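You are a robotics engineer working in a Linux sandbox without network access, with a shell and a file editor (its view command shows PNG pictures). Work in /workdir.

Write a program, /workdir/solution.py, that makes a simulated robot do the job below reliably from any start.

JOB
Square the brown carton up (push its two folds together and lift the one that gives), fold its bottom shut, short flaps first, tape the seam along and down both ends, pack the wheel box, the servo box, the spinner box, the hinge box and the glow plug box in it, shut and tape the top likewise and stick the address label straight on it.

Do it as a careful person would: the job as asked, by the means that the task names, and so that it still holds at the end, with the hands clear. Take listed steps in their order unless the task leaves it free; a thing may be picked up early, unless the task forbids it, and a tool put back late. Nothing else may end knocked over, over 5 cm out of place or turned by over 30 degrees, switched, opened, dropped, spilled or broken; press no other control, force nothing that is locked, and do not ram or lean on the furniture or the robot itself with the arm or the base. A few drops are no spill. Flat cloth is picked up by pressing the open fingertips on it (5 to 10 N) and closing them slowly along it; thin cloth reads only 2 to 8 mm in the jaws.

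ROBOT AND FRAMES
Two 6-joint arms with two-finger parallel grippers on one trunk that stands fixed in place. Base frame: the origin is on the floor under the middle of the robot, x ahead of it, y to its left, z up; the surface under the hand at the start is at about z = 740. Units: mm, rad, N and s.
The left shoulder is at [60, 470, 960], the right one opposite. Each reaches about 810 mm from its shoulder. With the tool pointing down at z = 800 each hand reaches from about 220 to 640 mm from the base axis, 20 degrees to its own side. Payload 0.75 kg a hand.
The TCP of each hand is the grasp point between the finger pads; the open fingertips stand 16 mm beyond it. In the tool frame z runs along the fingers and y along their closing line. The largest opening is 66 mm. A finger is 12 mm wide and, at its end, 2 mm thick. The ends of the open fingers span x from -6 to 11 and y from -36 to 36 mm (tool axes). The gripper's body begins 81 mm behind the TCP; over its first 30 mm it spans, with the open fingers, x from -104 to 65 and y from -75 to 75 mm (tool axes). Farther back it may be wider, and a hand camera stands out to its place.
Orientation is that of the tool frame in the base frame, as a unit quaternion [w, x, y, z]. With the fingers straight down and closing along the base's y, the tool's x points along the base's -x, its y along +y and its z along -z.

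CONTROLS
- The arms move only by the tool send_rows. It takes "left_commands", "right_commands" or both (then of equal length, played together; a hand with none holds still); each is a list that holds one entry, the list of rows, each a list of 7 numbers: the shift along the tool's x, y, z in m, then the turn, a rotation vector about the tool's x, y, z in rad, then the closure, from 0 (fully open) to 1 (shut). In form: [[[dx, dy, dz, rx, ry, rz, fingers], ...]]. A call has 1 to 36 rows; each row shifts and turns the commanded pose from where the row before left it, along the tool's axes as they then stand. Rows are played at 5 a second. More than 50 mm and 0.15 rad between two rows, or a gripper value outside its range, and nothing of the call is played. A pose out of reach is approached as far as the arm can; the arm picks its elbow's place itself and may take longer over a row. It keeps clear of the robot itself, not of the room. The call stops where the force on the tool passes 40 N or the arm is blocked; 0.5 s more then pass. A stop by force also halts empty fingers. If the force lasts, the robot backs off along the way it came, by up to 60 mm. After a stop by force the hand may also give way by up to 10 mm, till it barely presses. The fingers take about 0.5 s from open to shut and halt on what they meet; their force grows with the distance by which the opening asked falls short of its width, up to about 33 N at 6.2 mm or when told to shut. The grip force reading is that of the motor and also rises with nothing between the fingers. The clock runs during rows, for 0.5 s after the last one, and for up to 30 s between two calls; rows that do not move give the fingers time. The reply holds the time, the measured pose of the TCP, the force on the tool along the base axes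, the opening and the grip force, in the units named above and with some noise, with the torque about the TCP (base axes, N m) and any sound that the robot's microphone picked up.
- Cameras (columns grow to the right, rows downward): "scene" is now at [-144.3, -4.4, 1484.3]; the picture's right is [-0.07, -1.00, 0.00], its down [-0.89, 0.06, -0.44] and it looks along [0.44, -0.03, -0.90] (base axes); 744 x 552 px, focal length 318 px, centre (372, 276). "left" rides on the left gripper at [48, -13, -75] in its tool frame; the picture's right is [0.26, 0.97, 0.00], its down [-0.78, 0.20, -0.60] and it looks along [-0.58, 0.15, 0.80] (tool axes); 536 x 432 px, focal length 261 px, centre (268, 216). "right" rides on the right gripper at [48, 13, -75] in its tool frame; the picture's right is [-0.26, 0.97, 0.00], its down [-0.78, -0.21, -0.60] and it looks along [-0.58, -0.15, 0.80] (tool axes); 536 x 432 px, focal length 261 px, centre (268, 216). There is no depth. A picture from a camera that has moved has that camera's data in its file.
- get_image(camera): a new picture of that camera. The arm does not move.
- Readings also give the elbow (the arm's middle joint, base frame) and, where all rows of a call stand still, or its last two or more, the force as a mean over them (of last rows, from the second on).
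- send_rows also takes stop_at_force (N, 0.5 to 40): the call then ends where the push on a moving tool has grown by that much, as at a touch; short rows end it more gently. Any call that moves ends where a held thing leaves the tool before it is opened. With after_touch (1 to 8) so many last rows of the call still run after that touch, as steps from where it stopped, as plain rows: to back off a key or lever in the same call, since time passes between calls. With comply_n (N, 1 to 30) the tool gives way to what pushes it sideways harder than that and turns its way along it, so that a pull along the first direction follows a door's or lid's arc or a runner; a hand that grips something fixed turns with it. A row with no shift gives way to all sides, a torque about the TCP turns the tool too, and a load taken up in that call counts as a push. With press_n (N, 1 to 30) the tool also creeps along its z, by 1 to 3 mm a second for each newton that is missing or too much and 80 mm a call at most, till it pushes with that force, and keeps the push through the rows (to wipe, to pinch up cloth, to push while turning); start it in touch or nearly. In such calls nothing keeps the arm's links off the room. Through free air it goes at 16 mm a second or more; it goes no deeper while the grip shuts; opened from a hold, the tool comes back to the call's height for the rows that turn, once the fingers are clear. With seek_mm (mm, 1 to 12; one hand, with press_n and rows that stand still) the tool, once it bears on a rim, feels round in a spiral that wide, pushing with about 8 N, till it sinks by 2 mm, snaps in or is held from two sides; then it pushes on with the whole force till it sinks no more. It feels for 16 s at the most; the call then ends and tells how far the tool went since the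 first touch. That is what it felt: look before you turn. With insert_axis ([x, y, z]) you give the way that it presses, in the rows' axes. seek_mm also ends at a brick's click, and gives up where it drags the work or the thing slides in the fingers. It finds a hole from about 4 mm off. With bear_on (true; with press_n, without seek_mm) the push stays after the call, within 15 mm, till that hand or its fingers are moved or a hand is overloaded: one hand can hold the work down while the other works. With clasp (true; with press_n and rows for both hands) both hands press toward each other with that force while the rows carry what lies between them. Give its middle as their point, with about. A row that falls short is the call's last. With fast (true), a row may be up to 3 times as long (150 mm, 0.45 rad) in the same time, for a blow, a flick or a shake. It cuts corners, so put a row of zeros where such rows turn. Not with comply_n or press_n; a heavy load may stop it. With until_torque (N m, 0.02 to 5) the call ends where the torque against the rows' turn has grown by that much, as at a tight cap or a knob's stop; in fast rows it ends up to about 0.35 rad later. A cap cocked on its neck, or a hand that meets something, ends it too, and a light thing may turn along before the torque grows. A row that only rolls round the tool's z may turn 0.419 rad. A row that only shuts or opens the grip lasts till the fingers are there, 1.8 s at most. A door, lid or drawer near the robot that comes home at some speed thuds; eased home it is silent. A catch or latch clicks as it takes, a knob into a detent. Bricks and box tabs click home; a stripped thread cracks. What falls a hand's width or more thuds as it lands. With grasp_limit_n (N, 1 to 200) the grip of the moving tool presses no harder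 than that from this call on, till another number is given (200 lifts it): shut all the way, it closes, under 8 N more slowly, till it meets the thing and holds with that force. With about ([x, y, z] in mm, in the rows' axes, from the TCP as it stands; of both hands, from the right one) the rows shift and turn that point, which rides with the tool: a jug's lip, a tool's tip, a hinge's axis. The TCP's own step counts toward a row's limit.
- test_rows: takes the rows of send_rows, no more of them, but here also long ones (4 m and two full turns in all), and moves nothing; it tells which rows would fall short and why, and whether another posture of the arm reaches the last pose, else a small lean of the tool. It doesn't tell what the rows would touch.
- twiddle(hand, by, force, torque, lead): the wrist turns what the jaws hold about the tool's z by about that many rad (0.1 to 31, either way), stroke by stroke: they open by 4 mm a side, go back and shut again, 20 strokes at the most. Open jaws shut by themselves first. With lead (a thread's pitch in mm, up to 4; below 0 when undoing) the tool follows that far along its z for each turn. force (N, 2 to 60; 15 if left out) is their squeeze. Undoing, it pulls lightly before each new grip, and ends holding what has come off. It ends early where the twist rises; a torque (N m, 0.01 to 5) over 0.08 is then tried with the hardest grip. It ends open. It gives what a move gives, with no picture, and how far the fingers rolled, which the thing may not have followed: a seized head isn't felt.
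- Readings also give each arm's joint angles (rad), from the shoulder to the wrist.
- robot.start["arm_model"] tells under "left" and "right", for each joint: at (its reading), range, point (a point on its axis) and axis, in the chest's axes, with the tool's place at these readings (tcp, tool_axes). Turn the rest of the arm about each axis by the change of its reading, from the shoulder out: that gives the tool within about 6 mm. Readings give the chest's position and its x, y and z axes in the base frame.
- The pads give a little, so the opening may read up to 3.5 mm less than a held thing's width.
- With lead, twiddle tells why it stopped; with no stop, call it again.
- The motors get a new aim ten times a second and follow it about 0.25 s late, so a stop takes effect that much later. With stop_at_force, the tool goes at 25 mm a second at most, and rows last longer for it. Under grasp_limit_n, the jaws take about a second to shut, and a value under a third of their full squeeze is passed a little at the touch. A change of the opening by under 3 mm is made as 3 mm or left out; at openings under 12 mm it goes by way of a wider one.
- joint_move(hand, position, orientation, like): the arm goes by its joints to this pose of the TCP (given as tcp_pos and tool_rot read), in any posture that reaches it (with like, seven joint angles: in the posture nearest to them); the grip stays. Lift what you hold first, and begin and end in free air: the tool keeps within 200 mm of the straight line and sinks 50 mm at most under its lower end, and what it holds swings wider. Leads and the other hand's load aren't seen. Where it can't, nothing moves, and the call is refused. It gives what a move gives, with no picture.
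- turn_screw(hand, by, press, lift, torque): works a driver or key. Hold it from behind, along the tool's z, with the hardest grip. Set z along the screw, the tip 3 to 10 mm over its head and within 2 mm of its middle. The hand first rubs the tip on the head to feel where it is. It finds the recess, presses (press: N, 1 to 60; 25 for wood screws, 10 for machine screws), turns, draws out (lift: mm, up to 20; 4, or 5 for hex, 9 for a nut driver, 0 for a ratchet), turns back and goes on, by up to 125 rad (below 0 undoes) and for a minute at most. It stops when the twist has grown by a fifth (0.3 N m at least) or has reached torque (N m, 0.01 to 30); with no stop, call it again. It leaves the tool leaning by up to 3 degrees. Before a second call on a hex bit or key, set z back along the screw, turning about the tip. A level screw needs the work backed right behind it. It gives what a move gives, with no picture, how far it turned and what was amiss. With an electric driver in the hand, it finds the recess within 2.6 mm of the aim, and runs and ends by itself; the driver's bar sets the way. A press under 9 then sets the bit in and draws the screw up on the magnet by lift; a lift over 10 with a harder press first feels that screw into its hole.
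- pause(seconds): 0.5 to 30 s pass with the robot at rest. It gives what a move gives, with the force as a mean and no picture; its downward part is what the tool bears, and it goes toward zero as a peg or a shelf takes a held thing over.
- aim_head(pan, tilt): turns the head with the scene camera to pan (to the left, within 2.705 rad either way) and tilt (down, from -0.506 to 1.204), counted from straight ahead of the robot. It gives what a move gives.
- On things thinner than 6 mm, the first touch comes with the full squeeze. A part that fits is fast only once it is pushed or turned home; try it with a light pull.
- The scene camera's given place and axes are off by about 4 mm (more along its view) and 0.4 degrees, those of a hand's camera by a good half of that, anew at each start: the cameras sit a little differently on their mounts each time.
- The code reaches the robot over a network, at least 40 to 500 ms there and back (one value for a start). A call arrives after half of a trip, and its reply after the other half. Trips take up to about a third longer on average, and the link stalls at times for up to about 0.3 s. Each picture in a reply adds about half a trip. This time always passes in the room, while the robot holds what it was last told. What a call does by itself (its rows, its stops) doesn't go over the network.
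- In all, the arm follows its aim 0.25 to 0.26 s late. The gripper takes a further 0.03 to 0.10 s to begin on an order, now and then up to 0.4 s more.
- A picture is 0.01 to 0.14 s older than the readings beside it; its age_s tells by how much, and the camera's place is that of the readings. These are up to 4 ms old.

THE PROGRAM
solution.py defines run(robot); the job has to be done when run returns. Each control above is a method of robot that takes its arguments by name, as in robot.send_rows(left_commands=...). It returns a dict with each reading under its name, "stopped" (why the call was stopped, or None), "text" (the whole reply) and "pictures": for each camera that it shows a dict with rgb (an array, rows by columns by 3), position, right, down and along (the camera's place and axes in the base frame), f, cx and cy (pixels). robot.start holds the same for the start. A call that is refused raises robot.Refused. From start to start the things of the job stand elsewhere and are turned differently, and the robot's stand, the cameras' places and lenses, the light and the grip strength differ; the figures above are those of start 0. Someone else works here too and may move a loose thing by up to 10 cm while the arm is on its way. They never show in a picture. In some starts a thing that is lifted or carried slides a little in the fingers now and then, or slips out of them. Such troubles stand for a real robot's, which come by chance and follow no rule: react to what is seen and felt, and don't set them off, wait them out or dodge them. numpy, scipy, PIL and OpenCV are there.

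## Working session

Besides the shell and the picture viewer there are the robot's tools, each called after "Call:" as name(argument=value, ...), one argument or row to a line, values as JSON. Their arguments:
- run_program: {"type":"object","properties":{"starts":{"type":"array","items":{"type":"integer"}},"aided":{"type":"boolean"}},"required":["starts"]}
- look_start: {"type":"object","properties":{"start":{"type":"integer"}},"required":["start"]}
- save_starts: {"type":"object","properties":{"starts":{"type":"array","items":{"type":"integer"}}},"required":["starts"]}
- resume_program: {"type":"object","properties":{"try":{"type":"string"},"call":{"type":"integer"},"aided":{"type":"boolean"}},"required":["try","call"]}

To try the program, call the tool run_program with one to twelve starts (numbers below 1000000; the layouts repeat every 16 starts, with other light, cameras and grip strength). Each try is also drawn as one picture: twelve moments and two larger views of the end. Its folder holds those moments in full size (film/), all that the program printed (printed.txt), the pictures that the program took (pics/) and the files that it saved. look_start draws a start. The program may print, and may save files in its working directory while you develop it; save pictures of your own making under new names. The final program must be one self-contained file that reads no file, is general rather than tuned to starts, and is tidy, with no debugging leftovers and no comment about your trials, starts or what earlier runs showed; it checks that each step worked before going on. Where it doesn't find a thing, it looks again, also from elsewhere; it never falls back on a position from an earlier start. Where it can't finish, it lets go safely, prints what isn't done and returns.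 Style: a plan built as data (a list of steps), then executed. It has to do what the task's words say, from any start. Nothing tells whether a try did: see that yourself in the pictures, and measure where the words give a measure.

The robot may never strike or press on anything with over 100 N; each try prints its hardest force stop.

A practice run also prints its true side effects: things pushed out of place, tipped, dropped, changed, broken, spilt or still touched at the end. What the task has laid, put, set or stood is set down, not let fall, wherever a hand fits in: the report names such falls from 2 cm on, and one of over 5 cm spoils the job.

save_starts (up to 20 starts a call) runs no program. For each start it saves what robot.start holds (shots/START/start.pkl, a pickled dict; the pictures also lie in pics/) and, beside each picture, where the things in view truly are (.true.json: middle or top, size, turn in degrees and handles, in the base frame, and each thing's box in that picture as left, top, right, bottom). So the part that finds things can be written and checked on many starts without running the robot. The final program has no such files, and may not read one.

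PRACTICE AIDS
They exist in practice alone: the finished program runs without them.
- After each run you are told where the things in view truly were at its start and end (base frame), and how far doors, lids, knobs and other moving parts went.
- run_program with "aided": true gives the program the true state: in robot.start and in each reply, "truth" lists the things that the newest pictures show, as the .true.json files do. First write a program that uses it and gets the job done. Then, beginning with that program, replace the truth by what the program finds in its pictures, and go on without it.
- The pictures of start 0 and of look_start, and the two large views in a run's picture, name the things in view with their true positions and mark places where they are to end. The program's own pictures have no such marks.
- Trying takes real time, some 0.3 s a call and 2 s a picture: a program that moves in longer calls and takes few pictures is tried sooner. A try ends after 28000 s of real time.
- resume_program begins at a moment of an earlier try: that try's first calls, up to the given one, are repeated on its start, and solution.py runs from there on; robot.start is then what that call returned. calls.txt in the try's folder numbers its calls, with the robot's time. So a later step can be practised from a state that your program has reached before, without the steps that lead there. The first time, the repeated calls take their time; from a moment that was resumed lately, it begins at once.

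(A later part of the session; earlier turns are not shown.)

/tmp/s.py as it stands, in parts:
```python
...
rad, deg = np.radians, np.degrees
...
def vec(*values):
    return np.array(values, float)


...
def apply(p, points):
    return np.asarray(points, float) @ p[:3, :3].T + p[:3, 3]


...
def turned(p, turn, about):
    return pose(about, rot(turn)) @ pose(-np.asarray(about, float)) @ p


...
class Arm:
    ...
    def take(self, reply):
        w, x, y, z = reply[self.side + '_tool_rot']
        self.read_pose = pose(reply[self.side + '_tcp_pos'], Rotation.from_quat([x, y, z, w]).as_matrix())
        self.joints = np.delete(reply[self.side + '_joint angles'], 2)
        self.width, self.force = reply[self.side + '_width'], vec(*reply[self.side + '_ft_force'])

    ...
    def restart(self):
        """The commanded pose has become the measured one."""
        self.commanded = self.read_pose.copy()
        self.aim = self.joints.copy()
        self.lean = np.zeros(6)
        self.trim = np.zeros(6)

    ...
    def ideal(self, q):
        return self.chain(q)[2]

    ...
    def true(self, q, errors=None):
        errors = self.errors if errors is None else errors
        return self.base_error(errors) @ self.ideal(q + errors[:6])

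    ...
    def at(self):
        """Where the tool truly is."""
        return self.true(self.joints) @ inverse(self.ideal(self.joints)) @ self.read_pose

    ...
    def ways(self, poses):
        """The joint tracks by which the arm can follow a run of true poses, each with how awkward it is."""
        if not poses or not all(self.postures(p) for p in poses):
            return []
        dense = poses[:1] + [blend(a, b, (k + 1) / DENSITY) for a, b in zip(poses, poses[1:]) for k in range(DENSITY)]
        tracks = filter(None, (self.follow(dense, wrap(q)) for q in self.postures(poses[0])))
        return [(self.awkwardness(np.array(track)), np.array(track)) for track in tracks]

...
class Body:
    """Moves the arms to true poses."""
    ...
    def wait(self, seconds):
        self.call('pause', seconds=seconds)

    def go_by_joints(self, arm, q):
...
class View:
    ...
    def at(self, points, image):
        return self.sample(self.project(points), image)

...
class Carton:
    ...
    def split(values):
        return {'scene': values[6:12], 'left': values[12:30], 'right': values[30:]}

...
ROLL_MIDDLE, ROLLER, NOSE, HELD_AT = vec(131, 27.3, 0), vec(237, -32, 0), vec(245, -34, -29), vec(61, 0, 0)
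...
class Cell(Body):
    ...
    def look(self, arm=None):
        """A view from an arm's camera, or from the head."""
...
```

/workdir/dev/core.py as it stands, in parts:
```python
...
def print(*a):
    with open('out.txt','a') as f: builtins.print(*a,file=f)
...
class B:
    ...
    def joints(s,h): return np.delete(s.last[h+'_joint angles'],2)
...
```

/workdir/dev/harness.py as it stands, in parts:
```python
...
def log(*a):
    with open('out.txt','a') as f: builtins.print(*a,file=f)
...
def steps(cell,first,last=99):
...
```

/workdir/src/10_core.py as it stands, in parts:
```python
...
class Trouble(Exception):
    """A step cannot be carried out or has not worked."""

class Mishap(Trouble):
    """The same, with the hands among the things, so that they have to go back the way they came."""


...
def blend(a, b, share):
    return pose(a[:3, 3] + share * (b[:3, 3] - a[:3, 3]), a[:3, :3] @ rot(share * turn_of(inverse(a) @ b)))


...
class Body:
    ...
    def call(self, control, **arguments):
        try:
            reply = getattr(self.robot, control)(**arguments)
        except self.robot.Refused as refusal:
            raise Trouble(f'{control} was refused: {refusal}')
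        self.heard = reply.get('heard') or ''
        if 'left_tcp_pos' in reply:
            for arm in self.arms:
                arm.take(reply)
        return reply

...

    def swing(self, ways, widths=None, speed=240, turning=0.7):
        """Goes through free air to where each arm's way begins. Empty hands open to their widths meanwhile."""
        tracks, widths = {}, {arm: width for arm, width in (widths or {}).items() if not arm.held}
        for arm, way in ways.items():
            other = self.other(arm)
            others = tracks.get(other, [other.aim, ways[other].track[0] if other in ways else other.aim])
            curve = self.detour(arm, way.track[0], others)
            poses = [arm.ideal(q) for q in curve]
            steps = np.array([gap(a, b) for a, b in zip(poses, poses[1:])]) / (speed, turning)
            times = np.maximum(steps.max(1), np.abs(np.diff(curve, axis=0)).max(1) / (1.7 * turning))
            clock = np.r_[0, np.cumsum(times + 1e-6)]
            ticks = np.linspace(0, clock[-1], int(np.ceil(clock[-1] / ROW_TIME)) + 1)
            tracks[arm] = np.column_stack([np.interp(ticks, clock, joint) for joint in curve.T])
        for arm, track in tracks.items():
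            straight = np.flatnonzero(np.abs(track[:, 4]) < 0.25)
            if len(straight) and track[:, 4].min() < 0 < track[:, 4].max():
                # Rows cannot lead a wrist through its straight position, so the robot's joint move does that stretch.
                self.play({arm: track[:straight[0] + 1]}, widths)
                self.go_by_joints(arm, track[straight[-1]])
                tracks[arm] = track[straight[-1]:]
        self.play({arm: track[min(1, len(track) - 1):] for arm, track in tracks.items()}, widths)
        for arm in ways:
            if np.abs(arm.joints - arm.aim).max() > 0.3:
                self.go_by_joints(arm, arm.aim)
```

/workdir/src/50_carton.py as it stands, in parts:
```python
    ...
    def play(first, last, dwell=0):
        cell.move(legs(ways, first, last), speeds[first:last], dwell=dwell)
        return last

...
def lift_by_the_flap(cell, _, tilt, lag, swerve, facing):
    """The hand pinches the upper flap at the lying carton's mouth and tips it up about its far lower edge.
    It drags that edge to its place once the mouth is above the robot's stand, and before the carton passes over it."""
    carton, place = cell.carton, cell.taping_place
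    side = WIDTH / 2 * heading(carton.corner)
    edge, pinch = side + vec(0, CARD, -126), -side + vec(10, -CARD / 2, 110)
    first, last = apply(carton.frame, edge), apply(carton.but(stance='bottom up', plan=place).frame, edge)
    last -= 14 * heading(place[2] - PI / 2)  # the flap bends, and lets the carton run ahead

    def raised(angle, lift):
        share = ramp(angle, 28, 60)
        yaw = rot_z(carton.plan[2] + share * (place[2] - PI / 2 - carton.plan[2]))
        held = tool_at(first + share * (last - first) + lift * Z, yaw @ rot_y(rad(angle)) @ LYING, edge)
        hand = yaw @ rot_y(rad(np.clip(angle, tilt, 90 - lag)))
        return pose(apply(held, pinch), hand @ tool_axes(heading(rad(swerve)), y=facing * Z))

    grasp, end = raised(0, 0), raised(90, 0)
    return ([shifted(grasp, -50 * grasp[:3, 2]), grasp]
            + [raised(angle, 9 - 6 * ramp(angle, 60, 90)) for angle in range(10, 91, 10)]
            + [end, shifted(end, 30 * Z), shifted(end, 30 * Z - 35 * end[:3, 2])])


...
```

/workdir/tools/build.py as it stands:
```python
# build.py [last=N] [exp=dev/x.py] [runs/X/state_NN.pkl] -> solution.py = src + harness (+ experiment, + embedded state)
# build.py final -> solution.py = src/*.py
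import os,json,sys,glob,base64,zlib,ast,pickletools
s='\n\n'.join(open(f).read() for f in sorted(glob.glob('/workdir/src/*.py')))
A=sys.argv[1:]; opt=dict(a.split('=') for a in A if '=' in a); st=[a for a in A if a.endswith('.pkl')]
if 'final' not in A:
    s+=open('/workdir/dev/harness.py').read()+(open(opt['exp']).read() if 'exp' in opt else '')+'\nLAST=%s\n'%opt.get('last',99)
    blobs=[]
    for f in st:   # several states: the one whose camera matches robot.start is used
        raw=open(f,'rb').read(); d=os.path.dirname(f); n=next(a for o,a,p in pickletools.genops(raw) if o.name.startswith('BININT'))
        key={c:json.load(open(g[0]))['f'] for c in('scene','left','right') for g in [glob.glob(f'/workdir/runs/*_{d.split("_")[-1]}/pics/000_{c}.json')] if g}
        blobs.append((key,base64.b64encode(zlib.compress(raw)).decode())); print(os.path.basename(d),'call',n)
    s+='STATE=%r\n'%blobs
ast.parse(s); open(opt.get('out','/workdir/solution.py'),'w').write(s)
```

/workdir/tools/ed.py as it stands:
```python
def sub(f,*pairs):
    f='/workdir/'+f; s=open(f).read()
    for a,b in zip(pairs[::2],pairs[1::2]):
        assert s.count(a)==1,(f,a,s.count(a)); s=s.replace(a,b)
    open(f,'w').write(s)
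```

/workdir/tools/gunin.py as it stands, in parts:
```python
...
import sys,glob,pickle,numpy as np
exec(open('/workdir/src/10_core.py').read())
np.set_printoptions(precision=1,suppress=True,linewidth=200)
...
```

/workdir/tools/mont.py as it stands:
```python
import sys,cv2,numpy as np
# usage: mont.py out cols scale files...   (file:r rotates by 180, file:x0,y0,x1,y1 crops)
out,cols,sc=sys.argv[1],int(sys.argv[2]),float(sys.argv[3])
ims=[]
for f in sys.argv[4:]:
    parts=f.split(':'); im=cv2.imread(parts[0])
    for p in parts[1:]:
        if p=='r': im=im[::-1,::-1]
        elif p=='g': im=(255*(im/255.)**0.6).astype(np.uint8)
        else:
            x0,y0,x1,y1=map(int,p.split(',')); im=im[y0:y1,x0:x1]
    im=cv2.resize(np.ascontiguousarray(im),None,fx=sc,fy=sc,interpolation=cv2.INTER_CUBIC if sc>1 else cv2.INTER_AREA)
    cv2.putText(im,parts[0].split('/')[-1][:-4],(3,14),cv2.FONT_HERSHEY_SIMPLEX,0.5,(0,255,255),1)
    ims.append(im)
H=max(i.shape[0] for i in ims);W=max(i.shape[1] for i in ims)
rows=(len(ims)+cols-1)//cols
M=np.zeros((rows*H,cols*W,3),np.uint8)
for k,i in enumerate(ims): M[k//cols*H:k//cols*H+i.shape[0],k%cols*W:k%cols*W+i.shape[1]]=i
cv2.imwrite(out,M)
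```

```bash
cd /workdir; M=1 L=1 W=190 tools/brief 112 130 | sed -n '/== 13/,$p' | cut -c1-170 | sed -n '15,26p'; cd runs/112_start136; python3 ../../tools/mont.py /tmp/m.png 2 1 v044s.png v046s.png; ls | grep -v 'v0\|state' | head; cat ../../src/30_finders.py | sed -n '1,142p' | grep -n "GUN\|gun" | head -30
```

```text
 look v053s 179 bbf=90 btf=-44 bw=91 fbf=90 ftf=-45 lbf=92 ltf=0 lw=88 ton[425.0, -11.0, 792.0] -116.0 90 ide[355.0, 22.0, 748.0] -116.0 None
 carton upright [359 19] az 64 corner 92 [-46 0 -48 1] sup 0.98
 way lowering_into_the_carton l {name: wheel box, lie: array([92., 50., 26])} cost 3.9 slack 0.24 q5 1.53 q3 0.82 {}
 m 180 446s l[569 111 1101] e[-0.9 -0.6 -1.5] 0.8 F[-5 3 1] w48.2 g21
 TROUBLE joint_move was refused: it found no way there; nothing moved
 CHECK FAILED pack the wheel box
 look v054s 181 btf=-44 ftf=-45 lbf=92 ltf=0 lw=88 rtf=0 ton[425.0, -11.0, 792.0] -116.0 90 ide[355.0, 22.0, 748.0] -116.0 None
 carton upright [359 19] az 64 corner 92 [-46 0 -48 1] sup 0.99
 way lowering_into_the_carton l {name: wheel box, lie: array([92., 50., 26])} cost 2.9 slack 0.24 q5 1.53 q3 0.82 {}
 m 182 447s l[569 111 1101] e[-0.2 -1 -0.6] 0.6 F[-6 3 1] w48.2 g21
 TROUBLE joint_move was refused: it found no way there; nothing moved
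 CHECK FAILED pack the wheel box
calls.txt
film
film.png
out.txt
pics
printed.txt
solution.py
v100s.pkl
v100s.png
v101l.pkl
1:# ---------------------------------------------------------------- the boxes, the tape gun and the label
8:# The gun's frame lies in its handle: x toward the roller, y toward the roll, z up as it lies on the bench.
15:GUN_HEIGHT = 29.0
84:def gun_sights(view):
88:def find_gun(view, region):
89:    """The frame of the tape gun as it lies on the bench, or None."""
99:        frame = shifted(on_bench(*plan), GUN_HEIGHT * Z)
102:    plan, counts = adjust(gun_sights(view), model, rough, vec(20, 20, 0.1), (16, 8, 4, 3) if view.arm else (5, 3, 2))
105:    return shifted(on_bench(*plan), GUN_HEIGHT * Z)
108:def find_held_gun(view, frame):
109:    """The frame of the tape gun in the hand, given where it would be had it not slid or twisted, or None."""
116:    fits = (adjust(gun_sights(view), model, vec(0, 0, 0, twist), vec(1.5, 3, 8, 0.1), (8, 4, 3))
```

View /tmp/m.png

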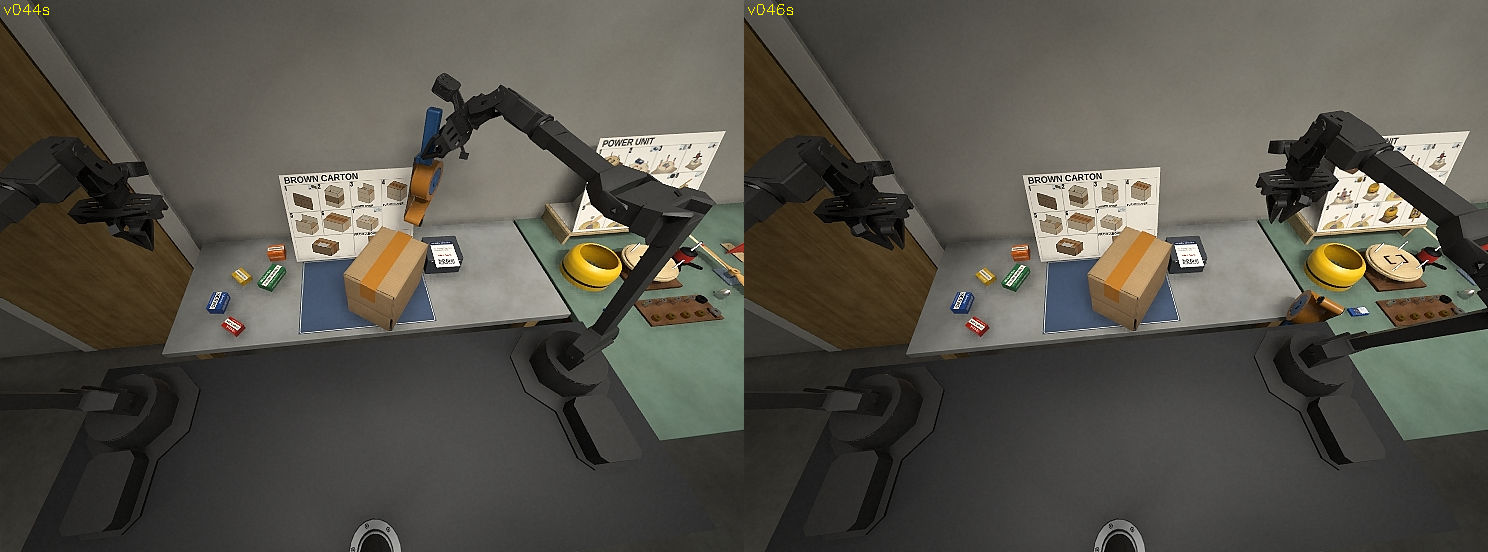

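```bash
cd /workdir; for r in 093 096 104 112; do for d in runs/${r}_*; do awk -v d=$(basename $d) '/^==/{h=$2" "$3" "$4" "$5" "$6} /TROUBLE.*(left the tool|slipped|refused)/{print d, "["h"]", substr($0,11,70)}' $d/out.txt | uniq; done; done; grep -n "joint_move" runs/112_start130/calls.txt | tail -3 | cut -c1-400
cat > dev/x23.py <<'EOF'
_g=Body.go_by_joints
def _gg(self,arm,q):
    log('   jm',arm.side,np.round(arm.joints,2).tolist(),np.round(q,2).tolist(),arm.ideal(q)[:3,3])
    return _g(self,arm,q)
Body.go_by_joints=_gg
_sw=Body.swing
def _ss(self,ways,*a,**k):
    for arm,w in ways.items(): log('   swing',arm.side,np.round(arm.aim,2).tolist(),np.round(w.track[0],2).tolist())
    return _sw(self,ways,*a,**k)
Body.swing=_ss
TRIES=1
def experiment(cell,number): steps(cell,number,number+1)
EOF
python3 tools/build.py exp=dev/x23.py runs/112_start130/state_13.pkl
```

```text
093_start68 [22 tape the top (call] a move was cut short: stopped in row 7 (left hand): the held thing lef
096_start84 [7 take the tape gun] a move was cut short: stopped in row 6 (right hand): the held thing le
096_start95 [21 take the tape gun] a move was cut short: stopped in row 18 (right hand): the held thing l
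104_start102 [7 take the tape gun] a move was cut short: stopped in row 10 (right hand): the held thing l
112_start130 [13 pack the wheel box] joint_move was refused: it found no way there; nothing moved
112_start136 [9 put the tape gun] a move was cut short: stopped in row 24 (right hand): the held thing l
112_start140 [7 take the tape gun] a move was cut short: stopped in row 10 (right hand): the held thing l
157:157 383.9 s joint_move
168:168 420.4 s joint_move
192:192 463.8 s joint_move
112_start130 call 166
```

Call:
resume_program(
  try="112_start130",
  call=166,
  aided=false,
)

```text
start 130: the program ran to its end; ended at 459 s after 20 calls; force stops 0; side effects: none; picture: runs/113_start130/film.png
truly, at the start (base frame, mm): brown carton middle [420.0, -10.0, 742.0], turned -90.0 degrees; wheel box middle [407.0, 209.0, 753.0], turned 68.0 degrees; brown carton inside top [375.0, -10.0, 818.0], turned -90.0 degrees; servo box middle [318.0, 365.0, 755.0], turned -176.0 degrees; spinner box middle [278.0, 212.0, 760.0], turned 89.0 degrees; hinge box middle [498.0, 342.0, 750.0], turned -34.0 degrees; glow plug box middle [283.0, 283.0, 751.0], turned 179.0 degrees; address label middle [555.0, -375.0, 815.0], turned -90.0 degrees; brown carton front bottom flap middle [331.0, -10.0, 742.0], turned to 0.0 degrees (shut 90.0, open 0.0); brown carton left bottom flap middle [335.0, 25.0, 748.0], turned to 0.0 degrees (shut 90.0, open 0.0); brown carton back bottom flap middle [331.0, -160.0, 751.0], turned to 0.0 degrees (shut 90.0, open 0.0); brown carton left wall middle [420.0, 25.0, 748.0], turned to 2.0 degrees (shut 90.0, open 0.0); brown carton back wall middle [420.0, -160.0, 751.0], turned to 178.0 degrees (shut 90.0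, open 0.0); brown carton left top flap middle [505.0, 25.0, 748.0], turned to 0.0 degrees (shut 90.0, open 0.0); brown carton front top flap middle [509.0, -10.0, 742.0], turned to 0.0 degrees (shut 90.0, open 0.0); carton leaflet middle [627.0, -65.0, 885.0], turned -90.0 degrees
truly, at the end (base frame, mm): brown carton middle [426.0, -10.0, 792.0], turned -116.0 degrees; wheel box middle [367.0, 85.0, 761.0], turned -25.0 degrees; brown carton inside top [356.0, 23.0, 748.0], turned -116.0 degrees; servo box middle [318.0, 365.0, 755.0], turned -176.0 degrees; spinner box middle [278.0, 212.0, 760.0], turned 89.0 degrees; hinge box middle [498.0, 342.0, 750.0], turned -34.0 degrees; glow plug box middle [283.0, 283.0, 751.0], turned 179.0 degrees; address label middle [555.0, -375.0, 815.0], turned -90.0 degrees; brown carton left top flap middle [404.0, 122.0, 877.0], turned to -0.2 degrees (shut 90.0, open 0.0); brown carton back top flap middle [261.0, 64.0, 870.0], turned to -44.8 degrees (shut 90.0, open 0.0); brown carton front top flap middle [450.0, -22.0, 870.0], turned to -45.2 degrees (shut 90.0, open 0.0); brown carton right top flap middle [307.0, -80.0, 877.0], turned to -0.0 degrees (shut 90.0, open 0.0); brown carton back wall middle [285.0, 53.0, 792.0], turned to 91.5 degrees (shut 90.0, open 0.0); brown carton left wall middle [404.0, 122.0, 792.0], turned to 88.5 degrees (shut 90.0, open 0.0); brown carton right wall middle [307.0, -80.0, 792.0], turned to 88.5 degrees (shut 90.0, open 0.0); brown carton back bottom flap middle [320.0, 36.0, 742.0], turned to 90.3 degrees (shut 90.0, open 0.0)
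truly, parts that move: brown carton front bottom flap turns from 90 (shut) to 0 (open) degrees: 0 at the start, 0 to 90.5 on the way, 90.4 at the end; brown carton left bottom flap turns from 90 (shut) to 0 (open) degrees: 0 at the start, 0 to 157.5 on the way, 90.4 at the end; brown carton back bottom flap turns from 90 (shut) to 0 (open) degrees: 0 at the start, -1.7 to 90.5 on the way, 90.3 at the end; brown carton left wall turns from 90 (shut) to 0 (open) degrees: 2 at the start, 2 to 135 on the way, 88.5 at the end; brown carton back wall turns from 90 (shut) to 0 (open) degrees: 178 at the start, 45 to 178 on the way, 91.5 at the end; brown carton left top flap turns from 90 (shut) to 0 (open) degrees: 0 at the start, -0.2 to 0 on the way, -0.2 at the end; brown carton front top flap turns from 90 (shut) to 0 (open) degrees: 0 at the start, -45.3 to 1.7 on the way, -45.2 at the end; brown carton back top flap turns from 90 (shut) to 0 (open) degrees: 0 at the start, -44.9 to 8.6 on the way, -44.8 at the end
```

```bash
cd /workdir; grep "jm\|swing\|^    m" runs/113_start130/out.txt | cut -c1-170 | tail -12; grep -c joint_move runs/112_*/calls.txt | tr '\n' ' '; sed -n '180,196p' runs/112_start130/calls.txt | tr '\n' ';'
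```

```text
    m 173  434s l[426 244 801] e[-1.7 -0.5 -1.8] 0.3 F[-6  2  1] w66.0 g0
    m 174  435s l[426 244 801] e[-0.1 -0.7 -0.9] 0.3 F[-6  2  2] w66.0 g0
    m 176  438s l[422 233 763] e[-0.2 -1.3  0.3] 0.6 F[-5  3  3] w66.0 g0
    m 177  440s l[422 233 763] e[ 0.7 -2.7  0.3] 0.5 F[-3  1  3] w48.2 g21
    m 178  442s l[405 243 883] e[ 1.7  1.2 -0.8] 0.3 F[ 5 -2 -3] w48.2 g21
   swing left [0.41, 0.28, 1.83, -2.72, -1.0, 1.53] [0.94, 0.58, 1.04, 0.07, 1.54, -2.6]
    m 180  446s l[ 566  102 1140] e[-0.6 -3.  -2.5] 0.7 F[-6  3  0] w48.2 g21
   jm left [0.55, 0.25, 1.48, -1.82, -0.16, 0.12] [0.63, 0.29, 1.4, -1.4, 0.2, -0.55] [ 594.5  126.6 1168.7]
    m 182  451s l[354  42 962] e[ 1.8  0.3 -0.8] 0.1 F[-6  9 -3] w48.2 g21
    m 184  455s l[358  82 776] e[-1.2 -1.7  2.5] 0.2 F[ 0 -1  6] w48.2 g21
    m 185  456s l[358  82 776] e[-0.3 -0.6 -1. ] 0.3 F[ 0 -2  2] w57.2 g0
    m 186  459s l[354  42 962] e[-0.1 -1.3 -3.7] 0.3 F[  8 -11   2] w57.2 g0
runs/112_start128/calls.txt:10 runs/112_start129/calls.txt:12 runs/112_start130/calls.txt:10 runs/112_start131/calls.txt:10 runs/112_start134/calls.txt:10 runs/112_start136/calls.txt:14 runs/112_start138/calls.txt:10 runs/112_start139/calls.txt:12 runs/112_start140/calls.txt:14 runs/112_start141/calls.txt:12 runs/112_start142/calls.txt:14 runs/112_start143/calls.txt:14 180 445.6 s send_rows;181 446.2 s get_image;182 447.4 s send_rows;183 448.0 s get_image;184 449.2 s send_rows;185 449.7 s get_image;186 450.9 s send_rows;187 454.2 s send_rows;188 456.4 s send_rows;189 458.2 s send_rows;190 459.6 s send_rows;191 462.3 s send_rows;192 463.8 s joint_move;193 467.2 s send_rows;
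```

```bash
cd /workdir; cat > dev/x24.py <<'EOF'
def experiment(cell,number):
    arm=cell.left
    for a in cell.arms: a.take(cell.robot.start); a.restart()
    q0=arm.joints.copy(); end=vec(0.94,0.58,1.04,0.07,1.54,-2.6); log(q0.round(2).tolist())
    for name,q in [('f%.2f'%f,q0+f*(end-q0)) for f in (0.2,0.25,0.4,1)]+[('anchor',q0-vec(0,.015,.005,0,0,0))]:
        try: cell.go_by_joints(arm,q); log(name,'ok',arm.at[:3,3]); cell.go_by_joints(arm,q0); log('back')
        except Trouble as t: log(name,'refused',arm.true(q)[:3,3],q.round(2).tolist())
EOF
python3 tools/build.py exp=dev/x24.py runs/112_start130/state_13.pkl
```

```text
112_start130 call 166
```

Call:
resume_program(
  try="112_start130",
  call=180,
  aided=false,
)

```text
start 130: the program ran to its end; ended at 465 s after 10 calls; force stops 0; side effects: wheel box was let fall 5 cm into its place; picture: runs/114_start130/film.png
truly, at the start (base frame, mm): brown carton middle [420.0, -10.0, 742.0], turned -90.0 degrees; wheel box middle [407.0, 209.0, 753.0], turned 68.0 degrees; brown carton inside top [375.0, -10.0, 818.0], turned -90.0 degrees; servo box middle [318.0, 365.0, 755.0], turned -176.0 degrees; spinner box middle [278.0, 212.0, 760.0], turned 89.0 degrees; hinge box middle [498.0, 342.0, 750.0], turned -34.0 degrees; glow plug box middle [283.0, 283.0, 751.0], turned 179.0 degrees; address label middle [555.0, -375.0, 815.0], turned -90.0 degrees; brown carton front bottom flap middle [331.0, -10.0, 742.0], turned to 0.0 degrees (shut 90.0, open 0.0); brown carton left bottom flap middle [335.0, 25.0, 748.0], turned to 0.0 degrees (shut 90.0, open 0.0); brown carton back bottom flap middle [331.0, -160.0, 751.0], turned to 0.0 degrees (shut 90.0, open 0.0);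 brown carton left wall middle [420.0, 25.0, 748.0], turned to 2.0 degrees (shut 90.0, open 0.0); brown carton back wall middle [420.0, -160.0, 751.0], turned to 178.0 degrees (shut 90.0, open 0.0); brown carton left top flap middle [505.0, 25.0, 748.0], turned to 0.0 degrees (shut 90.0, open 0.0); brown carton front top flap middle [509.0, -10.0, 742.0], turned to 0.0 degrees (shut 90.0, open 0.0); carton leaflet middle [627.0, -65.0, 885.0], turned -90.0 degrees
truly, at the end (base frame, mm): brown carton middle [425.0, -11.0, 792.0], turned -116.0 degrees; wheel box middle [413.0, 192.0, 753.0], turned 79.0 degrees; brown carton inside top [355.0, 22.0, 748.0], turned -116.0 degrees; servo box middle [318.0, 365.0, 755.0], turned -176.0 degrees; spinner box middle [278.0, 212.0, 760.0], turned 89.0 degrees; hinge box middle [498.0, 342.0, 750.0], turned -34.0 degrees; glow plug box middle [283.0, 283.0, 751.0], turned 179.0 degrees; address label middle [555.0, -375.0, 815.0], turned -90.0 degrees; brown carton left top flap middle [403.0, 121.0, 877.0], turned to 0.0 degrees (shut 90.0, open 0.0); brown carton front top flap middle [449.0, -23.0, 870.0], turned to -45.3 degrees (shut 90.0, open 0.0); carton leaflet middle [627.0, -65.0, 885.0], turned -90.0 degrees; brown carton left wall middle [403.0, 121.0, 792.0], turned to 88.5 degrees (shut 90.0, open 0.0); blue tape gun middle [449.0, -521.0, 769.0], turned 4.0 degrees; brown carton back top flap middle [260.0, 64.0, 870.0], turned to -44.9 degrees (shut 90.0, open 0.0); brown carton left bottom flap middle [387.0, 87.0, 747.0], turned to 92.4 degrees (shut 90.0, open 0.0); brown carton right top flap middle [306.0, -80.0, 877.0], turned to -0.0 degrees (shut 90.0, open 0.0)
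truly, parts that move: brown carton front bottom flap turns from 90 (shut) to 0 (open) degrees: 0 at the start, 0 to 90.4 on the way, 90.4 at the end; brown carton left bottom flap turns from 90 (shut) to 0 (open) degrees: 0 at the start, 0 to 92.4 on the way, 92.4 at the end; brown carton back bottom flap turns from 90 (shut) to 0 (open) degrees: 0 at the start, 0 to 90.4 on the way, 90.4 at the end; brown carton left wall turns from 90 (shut) to 0 (open) degrees: 2 at the start, 2 to 88.5 on the way, 88.5 at the end; brown carton back wall turns from 90 (shut) to 0 (open) degrees: 178 at the start, 91.5 to 178 on the way, 91.5 at the end; brown carton left top flap turns from 90 (shut) to 0 (open) degrees: 0 at the start, 0 to 0 on the way, 0 at the end; brown carton front top flap turns from 90 (shut) to 0 (open) degrees: 0 at the start, -45.3 to 0 on the way, -45.3 at the end; brown carton back top flap turns from 90 (shut) to 0 (open) degrees: -44.9 at the start, -44.9 to -44.9 on the way, -44.9 at the end
```

```bash
cd /workdir; cut -c1-170 runs/114_start130/out.txt
```

```text
[0.54, 0.29, 1.52, -1.98, -0.15, 0.33]
f0.20 ok [ 599.1  105.7 1109.5]
back
f0.25 ok [ 601.9  107.4 1109.3]
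back
f0.40 ok [ 599.6  113.3 1088.2]
back
f1.00 ok [356.2  47.  954. ]
back
anchor ok [ 574.5  106.4 1071.8]
back
```

```bash
cd /workdir; cat tools/guns | head -20; python3 - <<'EOF'
import glob,re
for r in ('096','104','112'):
  for d in sorted(glob.glob(f'runs/{r}_*')):
    t=open(d+'/out.txt').read(); o=[]
    for l in t.split('\n'):
        if l.startswith('   gun'):
            v=re.findall(r'-?\d+\.?\d*',l)
            o.append('(%d,%d,%d|%d)'%tuple(round(float(v[i])) for i in (0,1,2,4)) if len(v)>5 else 'NONE')
        if 'TROUBLE' in l and 'left the' in l: o.append('SLIP')
    g=re.findall(r'w2[12]\.\d g(\d+)',t)
    print(d[5:],'g'+(g[0] if g else ''),' '.join(o))
EOF
```

```text
#!/usr/bin/env python3
import sys,glob,re
for run in sys.argv[1:]:
  for d in sorted(glob.glob(f'/workdir/runs/{int(run):03d}_start*')):
    try: t=open(d+'/out.txt').read()
    except Exception: continue
    for part in t.split('way work_with_the_gun')[1:]:
        o=part.split('\n')[0]; part=part.split('\n==')[0]
        g=[l for l in part.split('\n') if re.search(r' r\[.* w(19|2\d)\.\d g[1-4]\d',l)]
        if not g: continue
        tw=re.search(r'gun \(array\(\[(.*?)\]\), array\(\[(.*?)\]',part)
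        print(d[-11:],re.sub(r"[a-z':{}]",'',o.split('} ')[0])[2:],'c'+o.split('cost ')[1][:4],re.search(r'r\[.*?\] e\[.*?\]',g[0]).group(0),re.search(r'w\S+ g\d+$',g[0]).group(0),'SLIP '+re.search(r'row \d+',part).group(0) if 'left the tool' in part else '',tw and ('z%5.1f twist %5.1f'%(float(tw.group(1).split(',')[2]),float(tw.group(2).split(',')[1]))))
096_start80 g22 (-3,0,-40|11) (1,-5,-14|5) (-4,-1,-40|13) (-5,-1,-46|14) (-5,-1,-46|14)
096_start83 g33 (0,-1,-8|0) (0,-2,-1|1) (-1,0,-20|3) (0,-2,2|0)
096_start84 g22 SLIP (1,-6,-29|9) (3,-8,-14|5) (0,0,14|-2) NONE
096_start85 g27 (-1,4,-2|-1) (1,2,-1|0) (-2,-2,31|-9)
096_start86 g32 (-1,2,-7|2) (0,-1,-4|1) (-1,2,-4|0) (0,0,-4|1)
096_start87 g33 (0,2,-13|2) (0,-2,-3|1) (0,1,2|-2) (0,-2,-3|1)
096_start88 g33 (-1,4,-8|0) (0,-2,1|0) (-1,4,-2|-2) (1,-3,0|1)
096_start89 g33 (-1,4,-3|0) (0,-2,0|0) (-1,4,0|-2) (0,0,0|0)
096_start90 g 
096_start92 g 
096_start94 g 
096_start95 g26 (-2,1,-29|6) (0,-1,-3|1) SLIP
104_start100 g32 (-2,2,4|-4) (-1,0,3|-1) (-1,1,8|-3) (0,-1,-1|1)
104_start101 g22 (0,3,-4|-1) (1,-2,0|0) (-1,3,-4|0) (1,-3,-7|3)
104_start102 g33 SLIP (-2,3,9|-4) (1,-3,2|0) (-2,2,5|-4) (0,-1,-2|1)
104_start103 g 
104_start104 g33 (-2,3,-4|-1) (2,-4,1|0) (1,-2,-12|2) (1,-2,-2|1)
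104_start106 g32 (-1,0,0|-3) (0,-1,3|-1) (-1,2,-4|-1) (0,-1,-2|1)
104_start108 g33 (-1,2,3|-4) (0,-1,2|0) (0,0,6|-5) (0,-2,2|0)
104_start110 g32 (-2,2,8|-4) (-1,0,3|-1)
104_start96 g22 (-1,2,-5|0) (0,-2,0|1) (-2,4,-3|-2) (0,-1,-15|6)
104_start97 g32 (-2,2,6|-3) (0,-2,4|-1) (-2,4,1|-2) (0,-1,2|0)
104_start98 g33 (-1,3,-2|-1) (0,-2,0|0) (-1,2,1|-2) (0,0,-1|1)
104_start99 g33 (0,0,-2|-2) (0,-2,2|-1) (0,2,2|-2) (0,-2,-2|1)
112_start128 g31 (-1,1,5|-2) (0,-2,3|0) (-1,2,5|-2) (0,-1,-5|2)
112_start129 g30 (-2,4,-2|-2) (0,-2,3|0) (-1,4,-2|-2) (1,-2,0|0)
112_start130 g20 (0,1,-16|4) (1,-4,-2|1)
112_start131 g34 (-2,4,2|-3) (0,-1,2|0) (0,1,1|-2) (1,-1,-2|1)
112_start134 g32 (-2,4,-1|-2) (1,-4,2|0) (-1,1,7|-3) (-1,1,-2|1)
112_start136 g32 (0,1,-9|2) (2,-5,0|1) SLIP
112_start138 g29 (-1,-1,12|-5) (0,0,2|0) (-1,1,7|-4) (0,-1,0|0)
112_start139 g33 (0,0,1|-1) (0,-1,4|-1) (0,0,3|-2) (0,-1,2|0)
112_start140 g33 SLIP (-3,3,4|-4) (0,-2,6|-1) (-2,3,7|-5) (0,-2,2|0)
112_start141 g33 (-1,4,-3|-2) (0,-1,5|-1) (-2,5,-1|-1) (0,-1,-2|1)
112_start142 g33 (-2,0,8|-5) (-1,0,4|-1) (-2,1,11|-6) (0,-2,0|0)
112_start143 g21 (-1,0,-22|4) (1,-2,-2|1) (-3,1,-37|9) (1,-2,-3|2)
```

```bash
cd /workdir; cat > /tmp/e.py <<'EOF'
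exec(open('/workdir/tools/ed.py').read())
sub('src/10_core.py', """                # Rows cannot lead a wrist through its straight position, so the robot's joint move does that stretch.
                self.play({arm: track[:straight[0] + 1]}, widths)
                self.go_by_joints(arm, track[straight[-1]])
                tracks[arm] = track[straight[-1]:]
""", """                tracks[arm] = self.pass_straight_wrist(arm, track, straight[0], straight[-1], widths)
""", """    def swing(self, ways, widths=None""", """    def pass_straight_wrist(self, arm, track, first, last, widths):
        \"\"\"Rows cannot lead a wrist through its straight position, so the robot's joint move does that stretch of a
        track or, if it refuses, the whole. Returns the rest of the track.\"\"\"
        self.play({arm: track[:first + 1]}, widths)
        try:
            self.go_by_joints(arm, track[last])
            return track[last:]
        except Refusal:
            self.play({arm: track[first::-1]})
            self.go_by_joints(arm, track[-1])
            return track[-1:]

    def swing(self, ways, widths=None""",
"raise Trouble(f'{control} was refused", "raise Refusal(f'{control} was refused",
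"""class Mishap(Trouble):
    \"\"\"The same, with the hands among the things, so that they have to go back the way they came.\"\"\"""",
"""class Refusal(Trouble):
    \"\"\"The robot has refused a call, and nothing has moved.\"\"\"


class Mishap(Trouble):
    \"\"\"A trouble with the hands among the things, so that they have to go back the way they came.\"\"\"""")
sub('src/50_carton.py', "last -= 14 * heading", "last -= 7 * heading")
EOF
python3 /tmp/e.py; M=1 L=1 W=190 tools/brief 112 140 | sed -n '/== 7/,/== 8/p' | cut -c1-150 | head -14 | grep -v look
cat > dev/x25.py <<'EOF'
_mv=Body.move
def _m(self,routes,speed=150,widths=None,dwell=0):
    n=max(len(r) if isinstance(r,list) else 1 for r in routes.values())
    if n<8: return _mv(self,routes,speed,widths,dwell)
    for i,s in enumerate(np.broadcast_to(speed,n)):
        for f in (0.5,1): _mv(self,{a:blend(a.goal,r[i],f) for a,r in routes.items()},s)
Body.move=_m
TRIES=1
def experiment(cell,number): steps(cell,number,number+1)
EOF
python3 tools/build.py exp=dev/x25.py runs/112_start140/state_07.pkl
```

```text
== 7 take the tape gun for the bottom (call 107, 234s, cpu 21)
 way work_with_the_gun r {tilt: 44, roll: 9, swivel: 30} cost 18.4 slack 0.38 q5 0.29 q3 0.62 {}
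 m 109 241s r[462 -551 895] e[-0.3 2.7 -1.1] 0.6 F[0 1 2] w49.8 g0
 m 112 243s r[507 -545 830] e[-1 1.5 -2.7] 0.7 F[-4 1 3] w49.8 g0
 m 113 245s r[507 -545 830] e[1 1.4 -2.6] 0.5 F[0 0 -4] w49.8 g0
 m 114 246s r[507 -545 830] e[0.3 0.9 0] 0.5 F[6 -1 -4] w49.8 g0
 m 115 248s r[512 -536 770] e[3.3 0.7 3.7] 0.8 F[-4 1 4] w49.8 g0
 m 116 249s r[512 -536 770] e[4.3 0.7 4.2] 1.1 F[-6 1 4] w22.4 g33
 TEXT 117 [stopped in row 10 (right hand): the held thing left the tool; the commanded pose is now the measured one]
 TROUBLE a move was cut short: stopped in row 10 (right hand): the held thing left the tool; the commanded pose is now the measured one
 m 117 253s r[581 -201 1143] e[-66.9 -385.6 -280] 144.7 F[2 -1 1] w0.0 g20
112_start140 call 107
```

Call:
resume_program(
  try="112_start140",
  call=107,
  aided=false,
)

```text
start 140: the program ran to its end; ended at 269 s after 18 calls; force stops 0; side effects: none; picture: runs/115_start140/film.png
truly, at the start (base frame, mm): brown carton middle [473.0, 3.0, 742.0], turned -93.0 degrees; wheel box middle [507.0, 196.0, 753.0], turned -72.0 degrees; brown carton inside top [428.0, 6.0, 818.0], turned -93.0 degrees; servo box middle [511.0, 380.0, 755.0], turned 103.0 degrees; spinner box middle [401.0, 241.0, 760.0], turned -102.0 degrees; hinge box middle [705.0, 275.0, 750.0], turned -126.0 degrees; glow plug box middle [503.0, 286.0, 751.0], turned -10.0 degrees; address label middle [671.0, -351.0, 815.0], turned -91.0 degrees; brown carton back bottom flap middle [375.0, -141.0, 751.0], turned to 0.0 degrees (shut 90.0, open 0.0); brown carton left bottom flap middle [390.0, 43.0, 748.0], turned to 0.0 degrees (shut 90.0, open 0.0); brown carton front bottom flap middle [384.0, 8.0, 742.0], turned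 to 0.0 degrees (shut 90.0, open 0.0); brown carton back wall middle [463.0, -147.0, 751.0], turned to 178.0 degrees (shut 90.0, open 0.0); brown carton left wall middle [475.0, 38.0, 748.0], turned to 2.0 degrees (shut 90.0, open 0.0); brown carton left top flap middle [559.0, 33.0, 748.0], turned to 0.0 degrees (shut 90.0, open 0.0); brown carton back top flap middle [552.0, -152.0, 751.0], turned to 0.0 degrees (shut 90.0, open 0.0); brown carton front top flap middle [561.0, -2.0, 742.0], turned to 0.0 degrees (shut 90.0, open 0.0)
truly, at the end (base frame, mm): brown carton middle [379.0, -154.0, 866.0], turned -36.0 degrees; wheel box middle [408.0, 361.0, 753.0], turned -58.0 degrees; servo box middle [511.0, 380.0, 755.0], turned 103.0 degrees; spinner box middle [433.0, 465.0, 760.0], turned -68.0 degrees; hinge box middle [705.0, 275.0, 750.0], turned -126.0 degrees; glow plug box middle [503.0, 286.0, 751.0], turned -10.0 degrees; address label middle [671.0, -351.0, 815.0], turned -91.0 degrees; brown carton front bottom flap middle [397.0, -129.0, 940.0], turned to 53.3 degrees (shut 90.0, open 0.0); brown carton right bottom flap middle [487.0, -135.0, 911.0], turned to 92.9 degrees (shut 90.0, open 0.0); brown carton right wall middle [517.0, -158.0, 866.0], turned to 87.4 degrees (shut 90.0, open 0.0); blue tape gun middle [541.0, -544.0, 769.0], turned 11.0 degrees; brown carton back bottom flap middle [456.0, -58.0, 940.0], turned to 53.3 degrees (shut 90.0, open 0.0); brown carton left bottom flap middle [365.0, -52.0, 911.0], turned to 93.3 degrees (shut 90.0, open 0.0); brown carton front top flap middle [380.0, -153.0, 778.0], turned to 2.0 degrees (shut 90.0, open 0.0); brown carton right top flap middle [517.0, -158.0, 782.0], turned to -0.0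 degrees (shut 90.0, open 0.0); brown carton left wall middle [335.0, -28.0, 866.0], turned to 87.4 degrees (shut 90.0, open 0.0)
truly, parts that move: brown carton back bottom flap turns from 90 (shut) to 0 (open) degrees: 0 at the start, -6 to 90.4 on the way, 53.3 at the end; brown carton left bottom flap turns from 90 (shut) to 0 (open) degrees: 0 at the start, 0 to 154.2 on the way, 93.3 at the end; brown carton front bottom flap turns from 90 (shut) to 0 (open) degrees: 0 at the start, 0 to 90.4 on the way, 53.3 at the end; brown carton back wall turns from 90 (shut) to 0 (open) degrees: 178 at the start, 48.4 to 178 on the way, 92.6 at the end; brown carton left wall turns from 90 (shut) to 0 (open) degrees: 2 at the start, 2 to 131.6 on the way, 87.4 at the end; brown carton left top flap turns from 90 (shut) to 0 (open) degrees: 0 at the start, 0 to 0 on the way, 0 at the end; brown carton back top flap turns from 90 (shut) to 0 (open) degrees: 0 at the start, -0.1 to 8.2 on the way, 1.6 at the end; brown carton front top flap turns from 90 (shut) to 0 (open) degrees: 0 at the start, -2.8 to 2 on the way, 2 at the end
```

```bash
cd /workdir; grep "^    m\|TROUB\|gun (" runs/115_start140/out.txt | cut -c1-110 | sed -n '6,30p'
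```

```text
    m 115  249s r[ 509 -534  770] e[3.3 0.8 2.6] 0.9 F[-5  1  2] w21.8 g34
    m 116  250s r[ 506 -550  795] e[ 0.4  1.9 -1.3] 0.3 F[ 2  0 -5] w22.1 g33
    m 117  252s r[ 502 -565  819] e[-0.8  1.1  0.2] 0.2 F[ 1  0 -5] w11.6 g0
  TROUBLE a move was cut short: stopped in row 1 (right hand): the held thing left the tool; the commanded pos
    m 118  253s r[ 507 -576  841] e[ -5.   11.1 -20. ] 8.5 F[ 0  1 -1] w0.0 g20
    m 121  256s l[ 328  422 1082] e[ 0.   0.1 -0. ] 0.0 F[ 1  0 -1] w20.1 g0 r[ 502 -565  821] e[ 0.2 -0.2 -0.
    m 122  258s l[ 327  422 1142] e[ 1.  -0.1  0.5] 0.4 F[-5  1 -5] w20.1 g0
    m 123  262s r[ 475 -576 1140] e[ 0.2 -1.3  0.1] 0.5 F[-6  3 -4] w20.1 g0
    m 124  264s l[ 330  420 1080] e[-1.6 -0.   4. ] 0.7 F[ 6 -1  3] w20.1 g0
    m 125  269s r[ 330 -420 1080] e[ 0.4 -0.4  0.9] 0.6 F[6 0 2] w20.1 g0
```

```bash
cd /workdir; tools/guns 93 96 104 112 | awk '{k=$2$3$4; n[k]++; if($0~/SLIP/){s[k]++; print}} END{for(k in n) print k,n[k],s[k]+0}' | cut -c1-130; tools/guns 112 | grep start140 | cut -c1-130
```

```text
096_start84  30,  5,  10 c13.5 r[ 518 -610  768] e[ 0.6 -0.5 -0.5] w22.6 g22 SLIP row 6 None
096_start95  37,  9,  30 c23.0 r[ 456 -444  769] e[3.7 0.6 1.5] w23.5 g26 SLIP row 18 None
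04_start102  37,  9,  10 c15.2 r[ 504 -664  772] e[ 3.5 -2.7  4.1] w22.0 g33 SLIP row 10 None
12_start140  44,  9,  30 c18.4 r[ 512 -536  770] e[4.3 0.7 4.2] w22.4 g33 SLIP row 10 None
44,9,10 3 0
44,0,10 4 0
44,0,30 5 0
44,9,30 12 1
30,9,10 4 0
44,5,30 1 0
30,9,30 2 0
37,9,10 9 1
37,0,10 16 0
30,0,10 2 0
37,5,10 9 0
37,9,30 9 1
30,5,10 5 1
37,5,30 4 0
12_start140  44,  9,  30 c18.4 r[ 512 -536  770] e[4.3 0.7 4.2] w22.4 g33 SLIP row 10 None
12_start140  37,  5,  10 c13.0 r[ 498 -580  769] e[ 2.5 -0.9  1.3] w22.1 g33  z  4.1 twist  -4.2
12_start140  44,  9,  30 c22.3 r[ 508 -539  770] e[ 2.4 -0.1 -1.6] w22.1 g32  z  7.4 twist  -4.6
```

```bash
cd /workdir; cat > dev/x25.py <<'EOF'
_mv=Body.move
def _m(self,routes,speed=150,widths=None,dwell=0):
    n=max(len(r) if isinstance(r,list) else 1 for r in routes.values())
    if n<8: return _mv(self,routes,speed,widths,dwell)
    a=self.right; self.wait(4); self.look(a); nose=apply(self.gun,NOSE); p=a.goal
    for k in range(1,9):
        _mv(self,{a:turned(p,rad(2.5*k)*self.gun[:3,1],nose)},60); self.look(a)
    raise SystemError
Body.move=_m
TRIES=1
def experiment(cell,number): steps(cell,number,number+1)
EOF
python3 tools/build.py exp=dev/x25.py runs/112_start140/state_07.pkl
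```

```text
112_start140 call 107
```

Call:
resume_program(
  try="112_start140",
  call=107,
  aided=false,
)

```text
start 140: the program ran to its end; ended at 266 s after 26 calls; force stops 0; side effects: sc gun is still touched; picture: runs/116_start140/film.png
truly, at the start (base frame, mm): brown carton middle [473.0, 3.0, 742.0], turned -93.0 degrees; wheel box middle [507.0, 196.0, 753.0], turned -72.0 degrees; brown carton inside top [428.0, 6.0, 818.0], turned -93.0 degrees; servo box middle [511.0, 380.0, 755.0], turned 103.0 degrees; spinner box middle [401.0, 241.0, 760.0], turned -102.0 degrees; hinge box middle [705.0, 275.0, 750.0], turned -126.0 degrees; glow plug box middle [503.0, 286.0, 751.0], turned -10.0 degrees; address label middle [671.0, -351.0, 815.0], turned -91.0 degrees; brown carton back bottom flap middle [375.0, -141.0, 751.0], turned to 0.0 degrees (shut 90.0, open 0.0); brown carton left bottom flap middle [390.0, 43.0, 748.0], turned to 0.0 degrees (shut 90.0, open 0.0); brown carton front bottom flap middle [384.0, 8.0, 742.0], turned to 0.0 degrees (shut 90.0, open 0.0); brown carton back wall middle [463.0, -147.0, 751.0], turned to 178.0 degrees (shut 90.0, open 0.0); brown carton left wall middle [475.0, 38.0, 748.0], turned to 2.0 degrees (shut 90.0, open 0.0); brown carton left top flap middle [559.0, 33.0, 748.0], turned to 0.0 degrees (shut 90.0, open 0.0); brown carton back top flap middle [552.0, -152.0, 751.0], turned to 0.0 degrees (shut 90.0, open 0.0); brown carton front top flap middle [561.0, -2.0, 742.0], turned to 0.0 degrees (shut 90.0, open 0.0)
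truly, at the end (base frame, mm): brown carton middle [379.0, -154.0, 866.0], turned -36.0 degrees; wheel box middle [408.0, 361.0, 753.0], turned -58.0 degrees; servo box middle [511.0, 380.0, 755.0], turned 103.0 degrees; spinner box middle [433.0, 465.0, 760.0], turned -68.0 degrees; hinge box middle [705.0, 275.0, 750.0], turned -126.0 degrees; glow plug box middle [503.0, 286.0, 751.0], turned -10.0 degrees; address label middle [671.0, -351.0, 815.0], turned -91.0 degrees; blue tape gun middle [574.0, -517.0, 817.0], turned -2.0 degrees; label feeder middle [697.0, -352.0, 777.0], turned -91.0 degrees; round cowl middle [500.0, -850.0, 784.0], turned -90.0 degrees; brown carton right top flap middle [517.0, -158.0, 782.0], turned to -0.0 degrees (shut 90.0, open 0.0); speed controller middle [340.0, -850.0, 747.0], turned -90.0 degrees; brown carton right bottom flap middle [487.0, -135.0, 911.0], turned to 92.9 degrees (shut 90.0, open 0.0); brown carton front top flap middle [380.0, -153.0, 778.0], turned to 2.0 degrees (shut 90.0, open 0.0); brown carton front bottom flap middle [397.0, -129.0, 940.0], turned to 53.3 degrees (shut 90.0, open 0.0)
truly, parts that move: brown carton back bottom flap turns from 90 (shut) to 0 (open) degrees: 0 at the start, 0 to 53.3 on the way, 53.3 at the end; brown carton left bottom flap turns from 90 (shut) to 0 (open) degrees: 0 at the start, 0 to 93.3 on the way, 93.3 at the end; brown carton front bottom flap turns from 90 (shut) to 0 (open) degrees: 0 at the start, 0 to 53.3 on the way, 53.3 at the end; brown carton back wall turns from 90 (shut) to 0 (open) degrees: 178 at the start, 178 to 178 on the way, 178 at the end; brown carton left wall turns from 90 (shut) to 0 (open) degrees: 2 at the start, 2 to 87.4 on the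 way, 87.4 at the end; brown carton left top flap turns from 90 (shut) to 0 (open) degrees: 0 at the start, 0 to 0 on the way, 0 at the end; brown carton back top flap turns from 90 (shut) to 0 (open) degrees: 0 at the start, 0 to 0 on the way, 0 at the end; brown carton front top flap turns from 90 (shut) to 0 (open) degrees: 0 at the start, 0 to 2 on the way, 2 at the end
```

```bash
cd /workdir; grep "^    m\|TROUB\|gun (" runs/116_start140/out.txt | cut -c1-110 | sed -n '6,16p'
```

```text
    m 115  249s r[ 509 -534  770] e[3.4 1.7 2.8] 0.8 F[-5  0  5] w22.1 g33
    m 118  255s r[ 510 -534  779] e[ 0.   0.6 -2.5] 0.7 F[ 1 -2 -7] w21.8 g33
    m 120  256s r[ 512 -534  787] e[-0.5  1.6 -3. ] 0.6 F[ 1 -1 -6] w21.8 g33
    m 122  258s r[ 515 -534  796] e[-1.2  0.8 -2.5] 0.8 F[ 1 -2 -6] w21.8 g33
    m 124  260s r[ 517 -534  804] e[-1.8 -0.7 -3.2] 1.0 F[ 1  0 -6] w21.8 g33
    m 126  261s r[ 520 -534  812] e[-2.3 -0.7 -3.7] 0.6 F[ 1  1 -7] w21.8 g33
    m 128  263s r[ 523 -534  820] e[-2.8 -0.1 -4.5] 0.5 F[ 1  0 -8] w21.8 g32
    m 130  264s r[ 527 -534  828] e[-2.3 -0.7 -3.8] 0.8 F[-2 -1 -8] w21.8 g33
    m 132  266s r[ 531 -534  835] e[-3.5 -0.5 -4.2] 1.1 F[-5  1 -2] w21.8 g33
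```

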